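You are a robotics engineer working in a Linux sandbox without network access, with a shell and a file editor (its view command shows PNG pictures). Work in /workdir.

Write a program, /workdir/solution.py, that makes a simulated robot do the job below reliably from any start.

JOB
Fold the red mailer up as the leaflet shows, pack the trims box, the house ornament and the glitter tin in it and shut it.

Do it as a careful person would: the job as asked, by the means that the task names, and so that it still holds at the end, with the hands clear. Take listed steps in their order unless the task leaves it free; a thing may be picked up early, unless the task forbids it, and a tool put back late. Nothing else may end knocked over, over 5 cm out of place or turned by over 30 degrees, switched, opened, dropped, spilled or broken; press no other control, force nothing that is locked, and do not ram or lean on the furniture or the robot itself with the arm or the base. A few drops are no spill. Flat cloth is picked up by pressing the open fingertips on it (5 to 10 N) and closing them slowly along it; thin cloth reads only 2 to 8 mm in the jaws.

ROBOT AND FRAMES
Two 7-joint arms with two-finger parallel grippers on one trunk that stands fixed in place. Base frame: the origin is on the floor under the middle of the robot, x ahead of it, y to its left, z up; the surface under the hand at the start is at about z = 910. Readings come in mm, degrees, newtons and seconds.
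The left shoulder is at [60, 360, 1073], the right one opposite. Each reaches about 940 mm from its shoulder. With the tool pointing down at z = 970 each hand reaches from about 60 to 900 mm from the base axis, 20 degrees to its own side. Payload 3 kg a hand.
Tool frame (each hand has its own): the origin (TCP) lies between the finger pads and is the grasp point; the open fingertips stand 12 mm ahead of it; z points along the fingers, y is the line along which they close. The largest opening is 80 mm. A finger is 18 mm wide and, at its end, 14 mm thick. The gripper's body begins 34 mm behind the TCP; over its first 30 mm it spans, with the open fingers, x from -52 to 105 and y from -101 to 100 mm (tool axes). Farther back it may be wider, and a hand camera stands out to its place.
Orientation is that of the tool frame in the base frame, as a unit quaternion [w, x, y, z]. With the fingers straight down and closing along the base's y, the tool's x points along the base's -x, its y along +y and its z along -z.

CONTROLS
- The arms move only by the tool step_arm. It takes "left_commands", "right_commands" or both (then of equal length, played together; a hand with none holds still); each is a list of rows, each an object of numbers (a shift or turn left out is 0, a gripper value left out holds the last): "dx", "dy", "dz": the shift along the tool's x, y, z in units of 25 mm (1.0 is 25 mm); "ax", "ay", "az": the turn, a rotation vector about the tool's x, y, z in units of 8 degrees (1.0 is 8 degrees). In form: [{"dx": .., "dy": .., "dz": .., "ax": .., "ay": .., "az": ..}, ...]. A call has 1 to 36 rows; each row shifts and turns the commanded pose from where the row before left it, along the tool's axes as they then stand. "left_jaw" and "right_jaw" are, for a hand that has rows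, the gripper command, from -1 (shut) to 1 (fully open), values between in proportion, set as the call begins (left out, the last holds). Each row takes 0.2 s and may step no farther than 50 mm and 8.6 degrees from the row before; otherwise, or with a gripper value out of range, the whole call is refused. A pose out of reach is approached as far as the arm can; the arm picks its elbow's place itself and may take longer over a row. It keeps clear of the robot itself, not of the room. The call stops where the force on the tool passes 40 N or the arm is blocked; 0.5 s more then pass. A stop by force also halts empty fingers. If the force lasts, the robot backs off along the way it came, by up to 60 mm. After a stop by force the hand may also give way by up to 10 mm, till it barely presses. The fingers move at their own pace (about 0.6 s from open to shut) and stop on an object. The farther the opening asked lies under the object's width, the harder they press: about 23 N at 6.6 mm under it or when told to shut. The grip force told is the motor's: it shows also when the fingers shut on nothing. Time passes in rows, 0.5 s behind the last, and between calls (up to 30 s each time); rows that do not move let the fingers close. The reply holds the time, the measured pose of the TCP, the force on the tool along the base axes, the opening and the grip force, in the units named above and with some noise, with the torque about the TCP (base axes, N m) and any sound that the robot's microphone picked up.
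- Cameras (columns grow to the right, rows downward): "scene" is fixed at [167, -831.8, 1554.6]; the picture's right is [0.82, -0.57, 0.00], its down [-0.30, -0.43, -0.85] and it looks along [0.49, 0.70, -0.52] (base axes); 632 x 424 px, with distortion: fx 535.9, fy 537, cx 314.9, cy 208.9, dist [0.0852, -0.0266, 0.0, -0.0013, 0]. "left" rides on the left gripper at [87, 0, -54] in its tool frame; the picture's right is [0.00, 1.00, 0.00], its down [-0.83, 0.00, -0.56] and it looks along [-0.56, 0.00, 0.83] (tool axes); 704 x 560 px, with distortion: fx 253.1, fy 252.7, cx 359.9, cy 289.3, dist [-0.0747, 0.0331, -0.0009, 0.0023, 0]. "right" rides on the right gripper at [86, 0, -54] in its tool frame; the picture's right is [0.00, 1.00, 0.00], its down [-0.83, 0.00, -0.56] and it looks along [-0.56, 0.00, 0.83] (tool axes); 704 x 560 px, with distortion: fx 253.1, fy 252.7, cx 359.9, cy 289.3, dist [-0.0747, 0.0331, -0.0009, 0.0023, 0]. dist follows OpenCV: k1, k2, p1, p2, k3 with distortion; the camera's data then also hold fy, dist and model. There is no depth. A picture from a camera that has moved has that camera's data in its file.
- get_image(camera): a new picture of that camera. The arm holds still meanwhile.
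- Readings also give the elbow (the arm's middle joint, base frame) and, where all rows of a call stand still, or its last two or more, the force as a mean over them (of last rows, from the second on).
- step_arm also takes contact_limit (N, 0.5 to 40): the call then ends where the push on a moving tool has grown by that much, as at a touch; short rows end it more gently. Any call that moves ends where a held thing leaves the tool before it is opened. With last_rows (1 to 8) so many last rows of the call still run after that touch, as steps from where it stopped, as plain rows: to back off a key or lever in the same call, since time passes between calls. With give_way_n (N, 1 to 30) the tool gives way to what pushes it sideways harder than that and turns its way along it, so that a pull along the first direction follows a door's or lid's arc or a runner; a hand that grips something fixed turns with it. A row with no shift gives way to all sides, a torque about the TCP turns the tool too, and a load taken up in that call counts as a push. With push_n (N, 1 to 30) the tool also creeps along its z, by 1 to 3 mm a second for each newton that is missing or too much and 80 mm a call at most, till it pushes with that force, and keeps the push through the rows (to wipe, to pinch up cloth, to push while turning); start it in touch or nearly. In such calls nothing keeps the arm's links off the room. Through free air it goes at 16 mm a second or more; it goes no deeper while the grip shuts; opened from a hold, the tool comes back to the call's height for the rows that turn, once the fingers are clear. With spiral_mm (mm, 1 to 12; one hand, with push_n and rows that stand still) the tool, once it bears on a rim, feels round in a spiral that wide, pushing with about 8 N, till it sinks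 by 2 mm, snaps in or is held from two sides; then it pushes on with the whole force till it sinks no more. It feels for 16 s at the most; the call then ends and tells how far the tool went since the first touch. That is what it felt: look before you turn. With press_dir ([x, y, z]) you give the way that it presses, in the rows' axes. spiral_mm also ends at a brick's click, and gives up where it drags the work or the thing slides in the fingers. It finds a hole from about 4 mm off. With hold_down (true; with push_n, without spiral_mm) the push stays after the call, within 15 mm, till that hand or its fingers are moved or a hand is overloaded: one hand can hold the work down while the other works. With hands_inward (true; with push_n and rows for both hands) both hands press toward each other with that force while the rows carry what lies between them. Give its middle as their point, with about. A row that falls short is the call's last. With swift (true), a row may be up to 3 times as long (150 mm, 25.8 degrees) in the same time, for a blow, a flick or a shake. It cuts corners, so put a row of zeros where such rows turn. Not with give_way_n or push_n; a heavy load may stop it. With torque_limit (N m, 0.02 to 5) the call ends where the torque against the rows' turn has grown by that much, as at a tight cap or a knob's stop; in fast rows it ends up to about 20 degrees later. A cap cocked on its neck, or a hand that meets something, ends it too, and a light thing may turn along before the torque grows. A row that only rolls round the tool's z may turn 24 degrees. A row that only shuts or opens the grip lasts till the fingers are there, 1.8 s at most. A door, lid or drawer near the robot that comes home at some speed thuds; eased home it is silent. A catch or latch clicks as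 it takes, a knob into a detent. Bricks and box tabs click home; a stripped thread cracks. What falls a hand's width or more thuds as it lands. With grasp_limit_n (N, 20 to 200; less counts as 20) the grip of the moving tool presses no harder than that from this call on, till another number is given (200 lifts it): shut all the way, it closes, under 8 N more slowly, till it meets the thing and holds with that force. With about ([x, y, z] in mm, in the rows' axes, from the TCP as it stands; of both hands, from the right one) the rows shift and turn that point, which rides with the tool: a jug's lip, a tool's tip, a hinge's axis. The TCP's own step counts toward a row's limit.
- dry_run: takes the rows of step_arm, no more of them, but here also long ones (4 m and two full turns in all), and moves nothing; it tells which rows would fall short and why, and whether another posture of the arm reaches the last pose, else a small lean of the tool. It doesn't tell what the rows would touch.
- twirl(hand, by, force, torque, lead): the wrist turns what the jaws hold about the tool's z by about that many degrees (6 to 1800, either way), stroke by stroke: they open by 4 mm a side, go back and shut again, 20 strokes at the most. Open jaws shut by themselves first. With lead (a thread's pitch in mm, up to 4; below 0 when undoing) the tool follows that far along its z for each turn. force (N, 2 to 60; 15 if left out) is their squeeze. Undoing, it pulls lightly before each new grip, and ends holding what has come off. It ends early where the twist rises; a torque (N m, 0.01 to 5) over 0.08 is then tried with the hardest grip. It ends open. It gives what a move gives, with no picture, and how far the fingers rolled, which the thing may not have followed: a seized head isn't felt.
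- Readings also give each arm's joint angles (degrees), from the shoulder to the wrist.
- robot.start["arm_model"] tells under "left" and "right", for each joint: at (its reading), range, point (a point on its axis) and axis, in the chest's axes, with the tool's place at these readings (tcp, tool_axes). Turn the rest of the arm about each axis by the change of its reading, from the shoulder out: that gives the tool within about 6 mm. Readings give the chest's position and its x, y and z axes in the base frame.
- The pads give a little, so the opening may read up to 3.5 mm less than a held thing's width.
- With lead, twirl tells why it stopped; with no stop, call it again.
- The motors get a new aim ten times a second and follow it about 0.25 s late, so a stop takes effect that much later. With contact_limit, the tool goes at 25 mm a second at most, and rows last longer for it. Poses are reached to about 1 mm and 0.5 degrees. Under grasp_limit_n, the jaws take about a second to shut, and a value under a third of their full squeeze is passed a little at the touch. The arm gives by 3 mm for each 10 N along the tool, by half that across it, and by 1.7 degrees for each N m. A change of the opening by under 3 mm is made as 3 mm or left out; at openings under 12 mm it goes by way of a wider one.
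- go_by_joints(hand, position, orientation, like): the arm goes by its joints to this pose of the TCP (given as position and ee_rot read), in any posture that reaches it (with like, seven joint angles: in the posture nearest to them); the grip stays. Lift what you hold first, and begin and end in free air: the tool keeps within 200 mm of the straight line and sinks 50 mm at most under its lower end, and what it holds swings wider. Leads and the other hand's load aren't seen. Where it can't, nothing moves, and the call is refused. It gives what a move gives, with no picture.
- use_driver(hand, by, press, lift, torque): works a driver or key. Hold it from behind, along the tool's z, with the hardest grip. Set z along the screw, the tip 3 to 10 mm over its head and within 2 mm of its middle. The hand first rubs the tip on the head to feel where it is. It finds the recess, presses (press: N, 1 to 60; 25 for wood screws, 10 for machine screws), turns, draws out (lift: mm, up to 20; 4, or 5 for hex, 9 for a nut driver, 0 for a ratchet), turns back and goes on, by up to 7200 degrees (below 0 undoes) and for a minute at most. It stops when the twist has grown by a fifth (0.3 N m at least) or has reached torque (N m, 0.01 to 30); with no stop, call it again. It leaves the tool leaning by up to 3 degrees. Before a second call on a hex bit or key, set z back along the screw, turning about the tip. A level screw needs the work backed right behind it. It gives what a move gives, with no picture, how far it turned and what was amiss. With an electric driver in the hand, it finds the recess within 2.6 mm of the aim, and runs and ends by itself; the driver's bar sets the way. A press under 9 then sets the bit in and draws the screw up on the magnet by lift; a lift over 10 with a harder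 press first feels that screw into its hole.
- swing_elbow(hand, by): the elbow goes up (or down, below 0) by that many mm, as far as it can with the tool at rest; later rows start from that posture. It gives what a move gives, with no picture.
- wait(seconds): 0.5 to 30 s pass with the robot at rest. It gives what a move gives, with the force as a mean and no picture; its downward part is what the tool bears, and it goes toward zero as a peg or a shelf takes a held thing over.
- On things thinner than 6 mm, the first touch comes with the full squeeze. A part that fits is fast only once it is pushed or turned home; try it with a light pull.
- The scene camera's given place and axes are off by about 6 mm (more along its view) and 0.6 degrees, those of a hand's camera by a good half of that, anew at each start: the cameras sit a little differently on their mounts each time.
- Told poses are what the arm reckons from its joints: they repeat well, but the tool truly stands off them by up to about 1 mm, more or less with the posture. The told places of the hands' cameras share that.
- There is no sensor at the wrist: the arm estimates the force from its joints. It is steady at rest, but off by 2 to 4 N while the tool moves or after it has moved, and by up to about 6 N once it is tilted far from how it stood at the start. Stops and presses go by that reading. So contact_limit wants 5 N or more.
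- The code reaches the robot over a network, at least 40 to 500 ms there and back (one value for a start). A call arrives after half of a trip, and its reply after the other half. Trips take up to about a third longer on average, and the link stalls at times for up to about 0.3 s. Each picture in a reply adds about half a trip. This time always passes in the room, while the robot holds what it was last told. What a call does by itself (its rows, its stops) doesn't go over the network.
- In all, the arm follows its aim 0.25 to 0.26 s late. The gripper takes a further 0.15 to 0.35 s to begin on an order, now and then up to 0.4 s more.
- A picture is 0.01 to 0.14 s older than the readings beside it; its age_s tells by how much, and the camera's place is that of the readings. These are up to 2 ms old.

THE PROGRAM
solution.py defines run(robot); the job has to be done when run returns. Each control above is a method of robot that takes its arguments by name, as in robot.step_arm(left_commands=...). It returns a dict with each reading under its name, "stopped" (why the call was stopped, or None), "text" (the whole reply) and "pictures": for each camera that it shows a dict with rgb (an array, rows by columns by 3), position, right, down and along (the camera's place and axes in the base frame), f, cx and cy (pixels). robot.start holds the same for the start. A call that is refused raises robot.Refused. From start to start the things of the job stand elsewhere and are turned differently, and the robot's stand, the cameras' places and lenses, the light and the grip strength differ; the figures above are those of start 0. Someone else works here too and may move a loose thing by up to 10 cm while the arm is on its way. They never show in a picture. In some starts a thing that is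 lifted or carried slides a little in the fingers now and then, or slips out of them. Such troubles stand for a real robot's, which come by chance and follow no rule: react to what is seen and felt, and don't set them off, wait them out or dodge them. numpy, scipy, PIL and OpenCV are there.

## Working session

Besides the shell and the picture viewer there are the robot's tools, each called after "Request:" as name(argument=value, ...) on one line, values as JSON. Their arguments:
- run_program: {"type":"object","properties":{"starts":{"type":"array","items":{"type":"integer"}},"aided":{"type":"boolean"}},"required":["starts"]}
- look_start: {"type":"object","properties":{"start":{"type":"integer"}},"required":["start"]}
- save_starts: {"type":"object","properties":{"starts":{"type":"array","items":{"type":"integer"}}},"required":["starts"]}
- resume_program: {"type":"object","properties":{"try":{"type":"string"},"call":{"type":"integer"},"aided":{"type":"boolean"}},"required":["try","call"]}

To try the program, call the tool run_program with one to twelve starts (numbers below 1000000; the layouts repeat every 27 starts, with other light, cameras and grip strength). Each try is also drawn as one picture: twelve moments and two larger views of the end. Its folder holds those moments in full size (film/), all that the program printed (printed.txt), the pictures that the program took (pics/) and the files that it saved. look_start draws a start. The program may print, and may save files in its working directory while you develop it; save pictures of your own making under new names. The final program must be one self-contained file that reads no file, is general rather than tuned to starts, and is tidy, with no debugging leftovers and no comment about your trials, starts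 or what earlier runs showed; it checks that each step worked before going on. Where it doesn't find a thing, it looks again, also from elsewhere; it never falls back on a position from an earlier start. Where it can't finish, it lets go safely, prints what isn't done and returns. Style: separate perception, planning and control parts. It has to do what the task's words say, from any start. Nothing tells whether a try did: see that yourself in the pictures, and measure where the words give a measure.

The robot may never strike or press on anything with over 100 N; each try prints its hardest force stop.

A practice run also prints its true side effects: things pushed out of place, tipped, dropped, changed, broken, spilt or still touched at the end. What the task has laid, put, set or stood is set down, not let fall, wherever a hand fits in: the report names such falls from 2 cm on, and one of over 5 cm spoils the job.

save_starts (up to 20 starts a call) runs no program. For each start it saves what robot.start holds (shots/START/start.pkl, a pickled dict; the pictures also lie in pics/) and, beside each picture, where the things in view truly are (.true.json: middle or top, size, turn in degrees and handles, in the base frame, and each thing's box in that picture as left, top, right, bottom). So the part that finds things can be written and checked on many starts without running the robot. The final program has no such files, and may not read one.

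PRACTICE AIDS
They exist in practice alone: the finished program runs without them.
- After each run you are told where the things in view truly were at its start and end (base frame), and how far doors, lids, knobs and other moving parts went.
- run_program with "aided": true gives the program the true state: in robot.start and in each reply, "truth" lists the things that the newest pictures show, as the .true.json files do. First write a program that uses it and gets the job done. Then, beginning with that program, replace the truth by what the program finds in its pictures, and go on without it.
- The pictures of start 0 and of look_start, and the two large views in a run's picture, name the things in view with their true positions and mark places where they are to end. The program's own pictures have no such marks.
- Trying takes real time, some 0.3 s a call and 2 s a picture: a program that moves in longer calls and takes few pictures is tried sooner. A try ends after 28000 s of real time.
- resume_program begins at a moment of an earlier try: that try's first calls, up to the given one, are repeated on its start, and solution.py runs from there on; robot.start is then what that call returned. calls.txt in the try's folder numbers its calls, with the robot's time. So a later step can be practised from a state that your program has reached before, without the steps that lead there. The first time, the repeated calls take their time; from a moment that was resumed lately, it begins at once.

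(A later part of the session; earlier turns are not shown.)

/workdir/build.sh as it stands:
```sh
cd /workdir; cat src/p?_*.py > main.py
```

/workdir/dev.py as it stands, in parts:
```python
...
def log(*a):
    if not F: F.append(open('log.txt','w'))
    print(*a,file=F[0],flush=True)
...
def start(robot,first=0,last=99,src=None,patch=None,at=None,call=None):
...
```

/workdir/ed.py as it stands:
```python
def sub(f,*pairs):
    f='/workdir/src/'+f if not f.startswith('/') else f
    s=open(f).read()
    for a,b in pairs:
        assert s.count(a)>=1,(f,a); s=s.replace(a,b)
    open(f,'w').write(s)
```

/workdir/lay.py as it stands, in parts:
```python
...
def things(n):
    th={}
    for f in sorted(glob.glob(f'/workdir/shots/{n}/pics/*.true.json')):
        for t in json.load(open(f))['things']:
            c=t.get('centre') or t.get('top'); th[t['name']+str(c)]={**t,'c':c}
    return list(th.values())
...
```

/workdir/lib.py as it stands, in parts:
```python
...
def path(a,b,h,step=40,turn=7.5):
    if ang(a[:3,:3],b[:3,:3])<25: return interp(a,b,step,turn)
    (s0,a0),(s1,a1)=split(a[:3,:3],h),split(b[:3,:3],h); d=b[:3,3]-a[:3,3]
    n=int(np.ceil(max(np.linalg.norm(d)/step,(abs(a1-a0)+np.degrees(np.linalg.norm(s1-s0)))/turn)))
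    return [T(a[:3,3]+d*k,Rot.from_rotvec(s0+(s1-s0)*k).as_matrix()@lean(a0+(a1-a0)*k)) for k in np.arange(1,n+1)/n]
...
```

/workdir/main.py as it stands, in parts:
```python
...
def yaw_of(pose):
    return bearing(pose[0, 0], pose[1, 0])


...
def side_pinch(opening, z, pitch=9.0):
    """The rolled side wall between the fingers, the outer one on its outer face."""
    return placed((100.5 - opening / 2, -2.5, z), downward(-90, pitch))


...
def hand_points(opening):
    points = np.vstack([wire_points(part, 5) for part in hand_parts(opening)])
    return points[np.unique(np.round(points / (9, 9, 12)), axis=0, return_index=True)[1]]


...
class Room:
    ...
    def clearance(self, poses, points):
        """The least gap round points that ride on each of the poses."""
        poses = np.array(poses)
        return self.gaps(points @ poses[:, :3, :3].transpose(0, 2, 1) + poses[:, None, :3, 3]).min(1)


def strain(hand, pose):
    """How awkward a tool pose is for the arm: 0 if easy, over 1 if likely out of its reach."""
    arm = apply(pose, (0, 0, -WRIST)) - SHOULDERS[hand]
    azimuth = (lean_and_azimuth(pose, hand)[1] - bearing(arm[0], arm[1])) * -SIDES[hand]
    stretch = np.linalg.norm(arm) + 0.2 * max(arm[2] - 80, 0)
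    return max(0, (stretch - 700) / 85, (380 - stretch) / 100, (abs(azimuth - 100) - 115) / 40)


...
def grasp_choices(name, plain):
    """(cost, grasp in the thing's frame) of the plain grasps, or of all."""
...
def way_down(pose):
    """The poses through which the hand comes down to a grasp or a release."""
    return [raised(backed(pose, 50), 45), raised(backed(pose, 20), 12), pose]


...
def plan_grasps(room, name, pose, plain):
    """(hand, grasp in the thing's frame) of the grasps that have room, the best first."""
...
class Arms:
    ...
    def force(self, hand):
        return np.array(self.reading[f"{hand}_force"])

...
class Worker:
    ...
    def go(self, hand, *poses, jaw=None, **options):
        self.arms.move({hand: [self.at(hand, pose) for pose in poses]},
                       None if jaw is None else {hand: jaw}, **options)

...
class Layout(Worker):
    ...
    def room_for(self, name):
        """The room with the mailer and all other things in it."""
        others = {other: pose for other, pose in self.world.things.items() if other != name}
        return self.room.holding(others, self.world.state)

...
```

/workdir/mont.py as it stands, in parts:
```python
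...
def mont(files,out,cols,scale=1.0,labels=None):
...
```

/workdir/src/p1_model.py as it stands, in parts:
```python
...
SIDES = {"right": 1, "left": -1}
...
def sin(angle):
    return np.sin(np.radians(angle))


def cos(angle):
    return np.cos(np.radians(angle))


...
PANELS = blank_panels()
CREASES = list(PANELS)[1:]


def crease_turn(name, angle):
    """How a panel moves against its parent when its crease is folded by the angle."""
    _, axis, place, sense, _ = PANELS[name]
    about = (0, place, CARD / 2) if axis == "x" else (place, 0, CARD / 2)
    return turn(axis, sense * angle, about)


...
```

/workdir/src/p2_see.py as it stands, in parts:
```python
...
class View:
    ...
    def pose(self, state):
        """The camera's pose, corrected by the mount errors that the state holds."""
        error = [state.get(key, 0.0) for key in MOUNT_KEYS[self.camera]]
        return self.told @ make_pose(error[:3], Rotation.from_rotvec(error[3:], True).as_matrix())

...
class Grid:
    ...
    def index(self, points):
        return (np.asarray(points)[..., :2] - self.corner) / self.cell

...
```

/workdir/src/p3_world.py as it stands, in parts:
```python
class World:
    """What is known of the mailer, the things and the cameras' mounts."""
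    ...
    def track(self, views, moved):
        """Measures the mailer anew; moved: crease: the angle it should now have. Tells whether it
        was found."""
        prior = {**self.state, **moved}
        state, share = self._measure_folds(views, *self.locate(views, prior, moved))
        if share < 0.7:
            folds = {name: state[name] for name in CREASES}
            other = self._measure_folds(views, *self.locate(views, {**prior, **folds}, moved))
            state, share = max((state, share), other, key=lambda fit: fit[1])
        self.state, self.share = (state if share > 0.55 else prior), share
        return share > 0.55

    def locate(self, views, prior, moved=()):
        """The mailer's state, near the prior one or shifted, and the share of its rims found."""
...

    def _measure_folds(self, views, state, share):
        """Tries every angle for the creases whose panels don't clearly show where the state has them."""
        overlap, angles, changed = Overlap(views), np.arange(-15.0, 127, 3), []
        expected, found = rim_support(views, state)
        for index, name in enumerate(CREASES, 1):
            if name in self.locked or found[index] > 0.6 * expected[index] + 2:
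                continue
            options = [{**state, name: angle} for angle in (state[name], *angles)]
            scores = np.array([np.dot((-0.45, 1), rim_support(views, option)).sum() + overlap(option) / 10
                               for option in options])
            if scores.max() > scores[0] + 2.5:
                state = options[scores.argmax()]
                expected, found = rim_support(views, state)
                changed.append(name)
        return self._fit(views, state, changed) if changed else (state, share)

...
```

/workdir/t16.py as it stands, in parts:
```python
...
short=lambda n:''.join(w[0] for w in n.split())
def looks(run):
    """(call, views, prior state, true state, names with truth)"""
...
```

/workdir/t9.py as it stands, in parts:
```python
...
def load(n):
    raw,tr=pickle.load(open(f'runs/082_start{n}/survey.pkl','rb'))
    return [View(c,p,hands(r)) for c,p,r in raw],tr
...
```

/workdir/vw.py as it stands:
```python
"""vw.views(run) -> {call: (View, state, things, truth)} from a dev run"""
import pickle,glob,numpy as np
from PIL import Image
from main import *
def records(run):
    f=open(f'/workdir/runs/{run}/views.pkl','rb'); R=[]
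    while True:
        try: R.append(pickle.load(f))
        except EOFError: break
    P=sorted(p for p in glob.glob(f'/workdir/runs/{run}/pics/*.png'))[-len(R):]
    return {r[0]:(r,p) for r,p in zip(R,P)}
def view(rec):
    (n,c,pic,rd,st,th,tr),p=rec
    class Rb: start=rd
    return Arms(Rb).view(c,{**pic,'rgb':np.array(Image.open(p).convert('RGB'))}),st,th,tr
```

```bash
cd /workdir; python - <<'E'
import ed
ed.sub('p3_world.py',('''        prior = {**self.state, **moved}
        state, share = self._measure_folds(views, *self.locate(views, prior, moved))
        if share < 0.7:
            folds = {name: state[name] for name in CREASES}
            other = self._measure_folds(views, *self.locate(views, {**prior, **folds}, moved))
            state, share = max((state, share), other, key=lambda fit: fit[1])
        self.state, self.share = (state if share > 0.55 else prior), share
        return share > 0.55
''','''        fits = []
        for prior in ({**self.state, **moved}, self.state)[:1 + bool(moved)]:
            fits.append(self._measure_folds(views, *self.locate(views, prior, moved), moved))
            if fits[-1][1] > 0.78:
                break
        state, self.share = max(fits, key=lambda fit: fit[1])
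        if self.share > 0.62:
            self.state = state
        return self.share > 0.62
'''),
('''    def _measure_folds(self, views, state, share):''','''    def _measure_folds(self, views, state, share, first):'''),
('''        for index, name in enumerate(CREASES, 1):
            if name in self.locked or found[index] > 0.6 * expected[index] + 2:
''','''        for name in sorted(CREASES, key=lambda name: name not in first):
            if name in self.locked or found @ BEYOND[name] > 0.65 * expected @ BEYOND[name] + 2:
'''),("scores[0] + 2.5","scores[0] + 3.5"))
ed.sub('p1_model.py',("CREASES = list(PANELS)[1:]\n",'''CREASES = list(PANELS)[1:]


def hangs_on(panel, crease):
    return panel is not None and (panel == crease or hangs_on(PANELS[panel][0], crease))


BEYOND = {crease: np.array([hangs_on(panel, crease) for panel in PANELS]) for crease in CREASES}
'''))
E
bash build.sh
cat > t17.py <<'E'
from t16 import *
rng=np.random.default_rng(int(sys.argv[2])); mode=sys.argv[1]; N=0; T=0
for run in sys.argv[3:]:
    for n,V,st,true,names in looks(run):
      if (run,n)==('091_start2',332): true['front']=88
      if (run,n)==('092_start7',603): true['lid']=7
      for c in CREASES:
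        W=World(910.); W.state=dict(true); exp={}
        for s in SIDES:
            if true[s+' inner']>80: W.locked|={f'{s} {k}' for k in('outer','top','inner','front ear','back ear')}|{'front'}; W.state['front']=88
        if c in W.locked or 'top' in c or 'inner' in c or rng.random()>0.3: continue
        if 'p' in mode:
            a=rng.uniform(0,360); r=rng.uniform(30,100); W.state['x']+=r*cos(a); W.state['y']+=r*sin(a); W.state['yaw']+=rng.uniform(-20,20)
        if 'a' in mode:
            exp={c:true[c] if true[c]>40 else 80}; W.state[c]=0 if true[c]>40 else true[c]
            if true[c]>40 and rng.random()<.5: exp={c:0}; W.state[c]=true[c]-25
        t=time.time(); ok=W.track(V,exp); N+=1; T+=time.time()-t
        e=np.array([W.state[k]-true[k] for k in('x','y','yaw')]); bad=['%s=%d%+d'%(short(c),true[c],W.state[c]-true[c]) for c in CREASES if abs(W.state[c]-true[c])>4]
        if bad or abs(e).max()>2 or not ok: print(run[-6:],n,ok,'%.2f'%W.share,{short(k):int(v) for k,v in exp.items()},e,*bad,'%.1fs'%(time.time()-t))
print(N,T/N)
E
(python t17.py a 0 091_start7 092_start7 091_start2 > o1.txt &  python t17.py pa 0 091_start7 092_start7 091_start2 > o2.txt; wait); cat o1.txt; echo; cat o2.txt
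```

```text
start2 332 True 0.85 {'l': 80} [0.4 0.1 0. ] lfe=71-72 2.3s
start2 332 True 0.85 {'rw': 80} [0.4 0.1 0.1] lfe=71-72 2.0s
55 1.2360531200062146

58 1.886409093593729
```

```bash
cd /workdir; cat > solution.py <<'E'
import sys; sys.path.insert(0,'/workdir')
import dev; from main import *
def run(robot):
    j=dev.start(robot,first=6,last=0,src='091_start10',call=326); j.world.locked=set(); h='right'
    def press(target,n,pitch=9,u=11):
        z=34.
        for _ in range(n):
            j.go(h,*[side_pinch(u,z,pitch)]*3); f=j.arms.force(h)[2]; dev.log('     z',j.arms.pose(h)[2,3])
            z-=np.clip((target-f)/2,-2,6)
        j.go(h,*[side_pinch(11,42,pitch)]*3)
    j.go(h,*[side_pinch(11,42)]*2,jaw=16)
    press(30,5); press(35,5); press(30,5,3)
E
```

```text
(no output)
```

Request:
resume_program(try="091_start10", call=326, aided=true)

```text
start 10: the program ran to its end; ended at 482 s after 19 calls; force stops 0; side effects: mailer flap is still touched; mailer right roll is still touched; picture: runs/093_start10/film.png
truly, at the start (base frame, mm): red mailer middle [644.0, 163.0, 911.0], turned -100.0 degrees; trims box middle [775.0, -152.0, 919.0], turned -19.0 degrees; red mailer inside top [648.0, 162.0, 913.0], turned -100.0 degrees; house ornament middle [576.0, -144.0, 919.0], turned -101.0 degrees; glitter tin middle [680.0, -134.0, 919.0], turned -9.0 degrees; window wall middle [492.0, -290.0, 949.0], turned -135.0 degrees; window wall middle [522.0, -320.0, 949.0], turned -135.0 degrees; red door gable middle [552.0, -350.0, 975.0], turned -135.0 degrees; blue window gable middle [581.0, -380.0, 975.0], turned -135.0 degrees; wall holder middle [537.0, -335.0, 919.0], turned -135.0 degrees; snowy tree middle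 [615.0, -257.0, 957.0], turned -90.0 degrees; snowy tree middle [668.0, -310.0, 957.0], turned -90.0 degrees; red mailer left front ear middle [579.0, 295.0, 911.0], turned to -0.0 degrees (shut 90.0, open 0.0); red mailer left outer wall middle [666.0, 294.0, 911.0], turned to -0.0 degrees (shut 90.0, open 0.0); red mailer right inner wall middle [609.0, -41.0, 911.0], turned to 0.0 degrees (shut 90.0, open 0.0); red mailer left wall top middle [673.0, 331.0, 911.0], turned to 0.0 degrees (shut 90.0, open 0.0)
truly, at the end (base frame, mm): red mailer middle [570.0, 199.0, 911.0], turned -91.0 degrees; trims box middle [775.0, -152.0, 919.0], turned -19.0 degrees; red mailer inside top [574.0, 199.0, 913.0], turned -91.0 degrees; house ornament middle [576.0, -144.0, 919.0], turned -101.0 degrees; glitter tin middle [680.0, -134.0, 919.0], turned -9.0 degrees; red mailer right outer wall middle [569.0, 101.0, 946.0], turned to 89.7 degrees (shut 90.0, open 0.0); red mailer right inner wall middle [570.0, 108.0, 946.0], turned to 90.2 degrees (shut 90.0, open 0.0); red mailer right front ear middle [538.0, 104.0, 945.0], turned to 89.5 degrees (shut 90.0, open 0.0); red mailer right back ear middle [599.0, 104.0, 944.0], turned to 89.5 degrees (shut 90.0, open 0.0); red mailer right wall top middle [569.0, 104.0, 980.0], turned to 89.8 degrees (shut 90.0, open 0.0); red mailer tuck flap middle [611.0, 199.0, 1114.0], turned to 1.7 degrees (shut 90.0, open 0.0); red mailer right lid wing middle [618.0, 87.0, 1032.0], turned to -1.0 degrees (shut 90.0, open 0.0); red mailer lid middle [619.0, 199.0, 1032.0], turned to 3.8 degrees (shut 90.0, open 0.0); red mailer front wall middle [515.0, 200.0, 945.0], turned to 87.9 degrees (shut 90.0, open 0.0); red mailer back wall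 middle [624.0, 199.0, 946.0], turned to 91.1 degrees (shut 90.0, open 0.0); red mailer left lid wing middle [620.0, 311.0, 1031.0], turned to -0.2 degrees (shut 90.0, open 0.0)
truly, parts that move: red mailer left front ear turns from 90 (shut) to 0 (open) degrees: -0 at the start, -27.9 to 127.7 on the way, 68.3 at the end; red mailer left outer wall turns from 90 (shut) to 0 (open) degrees: -0 at the start, -0 to 5.5 on the way, 0.6 at the end; red mailer right inner wall turns from 90 (shut) to 0 (open) degrees: 0 at the start, 0 to 109.6 on the way, 90.2 at the end; red mailer left wall top turns from 90 (shut) to 0 (open) degrees: 0 at the start, 0 to 2.7 on the way, 2.6 at the end; red mailer right wall top turns from 90 (shut) to 0 (open) degrees: 0 at the start, -0.3 to 98.2 on the way, 89.8 at the end; red mailer right outer wall turns from 90 (shut) to 0 (open) degrees: -0 at the start, -1.6 to 90.4 on the way, 89.7 at the end; red mailer left inner wall turns from 90 (shut) to 0 (open) degrees: 0 at the start, -0.1 to 2.3 on the way, 2.3 at the end; red mailer right back ear turns from 90 (shut) to 0 (open) degrees: 0 at the start, -27.8 to 134.4 on the way, 89.5 at the end
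```

```bash
cd /workdir; cut -c1-150 runs/093_start10/log.txt | sed 's/ | .*//' | sed -E 's/ (low|rfe|lfe|rbe|lbe|l|bw|fw)=[0-9]+//g' | paste - - | tail -30
```

```text
== END call 326 t=459	  .#327 t=460  r p[568 104 952] F[0 0 0] w16.4 riw=98 row=89 rwt=80 tf=1
  .#328 t=461  r p[568 105 950] F[ 0 -1  9] w16.4 riw=98 row=90 rwt=81 tf=1	     z 949.8
  .#329 t=462  r p[568 106 949] F[-2 -2 17] w16.4 riw=92 row=90 rwt=88 tf=1	     z 949.1
  .#330 t=464  r p[568 106 949] F[-2 -2 26] w16.4 riw=91 row=90 rwt=89 tf=1	     z 949.0
  .#331 t=465  r p[568 106 949] F[-2 -3 28] w16.4 riw=90 row=90 rwt=89 tf=1	     z 949.0
  .#332 t=466  r p[568 106 949] F[-2 -3 30] w16.4 riw=90 row=90 rwt=89 tf=1	     z 948.9
  .#333 t=467  r p[567 104 952] F[ 1 -1 -1] w16.4 riw=90 row=89 rwt=88 tf=1	  .#334 t=469  r p[567 104 949] F[-1 -1  8] w16.4 riw=90 row=89 rwt=89 tf=1
     z 949.2	  .#335 t=470  r p[567 105 949] F[-4 -3 17] w16.4 riw=90 row=90 rwt=89 tf=1
     z 948.8	  .#336 t=471  r p[567 106 949] F[-6 -6 27] w16.4 riw=90 row=90 rwt=89 tf=1
     z 948.8	  .#337 t=472  r p[567 106 949] F[-7 -8 34] w16.4 riw=90 row=90 rwt=90 tf=1
     z 948.7	  .#338 t=474  r p[567 106 949] F[-7 -8 34] w16.4 riw=90 row=90 rwt=90 tf=1
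     z 948.7	  .#339 t=475  r p[568 104 952] F[1 0 0] w16.4 row=89 riw=90 rwt=89 tf=1
  .#340 t=476  r p[567 104 948] F[ 0 -1  3] w16.4 row=89 riw=90 rwt=89 tf=1	     z 947.6
  .#341 t=477  r p[567 105 948] F[-3 -1 12] w16.4 riw=90 row=90 rwt=89 tf=1	     z 947.8
  .#342 t=479  r p[567 105 948] F[-6 -3 21] w16.4 riw=90 row=90 rwt=89 tf=1	     z 947.8
  .#343 t=480  r p[568 105 948] F[-8 -5 28] w16.4 riw=90 row=90 rwt=89 tf=1	     z 947.7
  .#344 t=481  r p[567 106 948] F[-8 -5 30] w16.4 riw=90 row=90 rwt=90 tf=1	     z 947.6
  .#345 t=482  r p[567 104 948] F[-2 -2  5] w16.4 row=89 riw=90 rwt=89 tf=1	
```

```bash
cd /workdir
grep -v '^  \.#' runs/091_start10/log.txt | tail -8 | cut -c1-260; python - <<'E'
import pickle; from main import *
np.set_printoptions(precision=2,suppress=True,linewidth=200)
d=pickle.load(open('runs/091_start10/job8.pkl','rb')); j=Job.__new__(Job); d.pop('n'); j.__dict__.update(d)
name='trims box'; room=j.room_for(name); P=j.world.things[name]; pts=hand_points(70)
print(len(plan_grasps(room,name,P,True)),len(plan_grasps(room,name,P,False)))
for c,g in list(grasp_choices(name,False))[:200:9]:
    w=way_down(P@g); print('%.2f'%c,round(yaw_of(P@g)),np.array([strain('right',p) for p in w]),room.clearance(w,pts))
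h=room.heights; g=room.grid
for x in range(700,900,12): print(x,''.join('%3d'%(h[tuple(np.int32(g.index([x,y])))]//10) for y in range(0,-330,-12)))
E
```

```text
 #337 check_side>look 0.85 [569 199 -91] err [-0.7 -0.1  0.1] rt=80+10 ri=98-9 lfe=68+0 lbe=67+0
== 7 roll the left wall in call 337 t=474
 #342 hold_front>check_place 0.74 [572 200 -91] err [ 2.2  0.8 -0.3] f=87-2 rt=80+10 ri=98-9 lfe=68+0 lbe=67+0
  #385 roll_second_side>lock_side:1797  heard: click, click
  #396 go_by_joints retire>take_posture:1260  [  2 -19  43 135  25  26 -16] [ -4 -40  -5 152  32  50 -71]
 #398 check_side>look 0.83 [575 200 -91] err [-0.7 -0.2  0.1] rt=80+10 ri=98-9 lt=81+9 li=98-8
== 8 pack the trims box call 398 t=568
== FAILED pack the trims box
0 0
0.00 -109 [0.72 0.46 0.36] [0. 0. 0.]
0.84 -109 [0 0 0] [4. 0. 0.]
1.10 -121 [1.26 0.95 0.83] [0. 0. 0.]
0.97 -97 [0.53 0.29 0.2 ] [0. 0. 0.]
1.26 -97 [0 0 0] [0. 0. 0.]
1.44 -133 [0 0 0] [16.97 14.42  0.  ]
1.40 -85 [0.68 0.42 0.35] [0. 0. 0.]
0.67 71 [0.94 0.95 0.95] [0. 0. 0.]
0.96 71 [1.61 1.32 1.22] [0. 0. 0.]
1.14 59 [1.45 1.12 1.01] [0. 0. 0.]
1.10 83 [1.88 1.9  1.9 ] [0. 0. 0.]
1.27 47 [0.72 0.46 0.36] [0. 0. 0.]
1.56 47 [2.19 1.85 1.72] [0. 0. 0.]
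1.44 95 [1.83 1.81 1.79] [0. 0. 0.]
700   0  0  0  0  0  0  0  0  0  0  1  1  1  0  0  0  0  0  0  0  0  0  0  0  0  0  0  0
712   0  0  0  0  0  0  0  0  0  0  0  0  0  0  0  0  0  0  0  0  0  0  0  0  0  0  0  0
724   0  0  0  0  0  0  0  0  0  0  0  0  0  0  0  0  0  0  0  0  0  0  0  0  0  0  0  0
736   0  0  0  0  0  0  0  0  0  0  0  0  0  0  0  0  0  0  0  0  0  0  0  0  0  0  0  0
748   0  0  0  0  0  0  0  0  0  0  0  0  0  0  0  0  0  0  0  0  0  0  0  0  0  0  0  0
760   0  0  0  0  0  0  0  0  0  0  0  0  0  0  0  0  0  0  0  0  0  0  0  0  0  0  0  0
772   0  0  0  0  0  0  0  0  0  0  0  0  0  0  0  0  0  0  0  0  0  0  0  0  0  0  0  0
784   0  0  0  0  0  0  0  0  0  0  0  0  0  0  0  0  0  0  0  0  0  0  0  0  0  0  0  0
796   0  0  0  0  0  0  0  0  0  0  0  0  0  0  0  0  0  0  0  0  0  0  0  0  0  0  0  0
808   0  0  0  0  0  0  0  0  0  0  0  0  0  0  0  0  0  0  0  0  0  0  0  0  0  0  0  0
820   0  0  0  0  0  0  0  0  0  0  0  0  0  0 50  0  0  0  0  0  0  0  0  0  0  0  0  0
832   0  0  0  0  0  0  0  0  0  0  0  0 50  0  0  0  0  0  0  0  0  0  0  0  0  0  0  0
844   0  0  0  0  0  0 50 50 50 50 50 50 50  0  0  0  0  0  0  0  0  0  0  0  0  0  0  0
856   0  0  0  0  0 50 50 50 50 50 50 50 50 50 50 50 50 50 50  0  0  0  0  0  0  0  0  0
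868   0  0  0  0  0 50 50 50 50 50 50 50 50 50 50 50 50 50 50 50 26 50 50 50 50 50 50 50
880   0  0  0  0  0 50 50 50 50 50 50 50 50 50 50 50 26 26 26 26 26 26 26 50 50 50 50 50
892   0  0  0  0  0 50 50 50 50 50 50 50 50 50 50 50 50 26 26 26 26 26 26 26 50 50 50 50
```

```bash
cd /workdir; python - <<'E'
import json,glob
for f in sorted(glob.glob('shots/10/pics/*scene*.true.json'))[:1]:
    d=json.load(open(f)); d=d if isinstance(d,list) else d.get('things',d)
    print([ (t['name'],t.get('centre'),t.get('size')) for t in d if 'mailer' not in t['name']])
E
cat t9.py | head -30; python - <<'E'
import vw; from main import *; from mont import mont
R=vw.records('091_start10'); ks=sorted(R)[:7]; print(ks,[R[k][0][1] for k in ks])
ims=[np.ascontiguousarray(np.clip(vw.view(R[k])[0].rgb,0,255).astype(np.uint8)[:,:,::-1]) for k in (ks[0],ks[2],ks[4],ks[6])]
ims=[cv2.resize(i,(704,560)) for i in ims]
mont(ims,'view/a.png',2,.9)
E
```

```text
[('trims box', [775.0, -152.0, 919.0], [50.0, 80.0, 18.0]), ('house ornament', [576.0, -144.0, 919.0], [50.0, 75.0, 18.0]), ('glitter tin', [680.0, -134.0, 919.0], [52.0, 52.0, 18.0]), ('window wall', [492.0, -290.0, 949.0], [96.0, 6.0, 66.0]), ('window wall', [522.0, -320.0, 949.0], [96.0, 6.0, 66.0]), ('red door gable', [552.0, -350.0, 975.0], [88.0, 6.0, 118.0]), ('blue window gable', [581.0, -380.0, 975.0], [88.0, 6.0, 118.0]), ('wall holder', [537.0, -335.0, 919.0], [116.0, 165.0, 18.0]), ('snowy tree', [615.0, -257.0, 957.0], [36.0, 36.0, 95.0]), ('snowy tree', [668.0, -310.0, 957.0], [36.0, 36.0, 95.0])]
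from t8 import *
import glob
np.set_printoptions(precision=1,suppress=True,linewidth=200)
def load(n):
    raw,tr=pickle.load(open(f'runs/082_start{n}/survey.pkl','rb'))
    return [View(c,p,hands(r)) for c,p,r in raw],tr
NS=[0,1,3,6,8,11,15,17,19,22,24,26]
def first(V):
    s={k:0. for k in CREASES+sum(MOUNT_KEYS.values(),[])}; s['z']=910.
    s,q=search_blank(V,s)
    sp={'x':20,'y':20,'yaw':5}
    for c,K in MOUNT_KEYS.items(): sp.update(dict(zip(K,np.array([3.5,3.5,5,.35,.35,.35])*(1.7 if c=='scene' else 1))))
    return fit_mailer(V,s,sp)
if __name__=='__main__':
  acc={}; ALL=[]
  for n in NS:
    V,tr=load(n); t0=time.time(); f,sh=first(V); m=[t for t in tr if t['name']=='red mailer'][0]
    print(n,'%.2f'%sh,np.round([f['x']-m['centre'][0],f['y']-m['centre'][1],wrap(f['yaw']-m['yaw'])],1),np.round([f[k] for k in MOUNT_KEYS['left']+MOUNT_KEYS['right']],1),'%.1f'%(time.time()-t0))
    if n==17:
        from mont import mont; mont([draw(v,f) for v in V[3:9]],'view/a.png',3,.9)
    poses=panel_poses(f)
    for v in V:
        if v.camera=='scene': continue
        panel,local,px,out=RIMS.contour(v,f)
        if not len(px): continue
        off=find_edges(v.red_level,v.red,px,out,3); e=px+np.nan_to_num(off)[:,None]*out
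        eye=v.pose(f)[:3,3]; r=v.rays(e,f); P=eye+r*((913-eye[2])/r[:,2])[:,None]; L=apply(inverse(poses[0]),P)
        ALL.append(L[np.isfinite(off)&(np.linalg.norm(P-eye,axis=1)<330)])
        for p,l,q,o in zip(panel,local,L,off):
            if not np.isfinite(o): continue
[3, 4, 7, 8, 11, 12, 13] ['right', 'left', 'right', 'left', 'right', 'left', 'scene']
```

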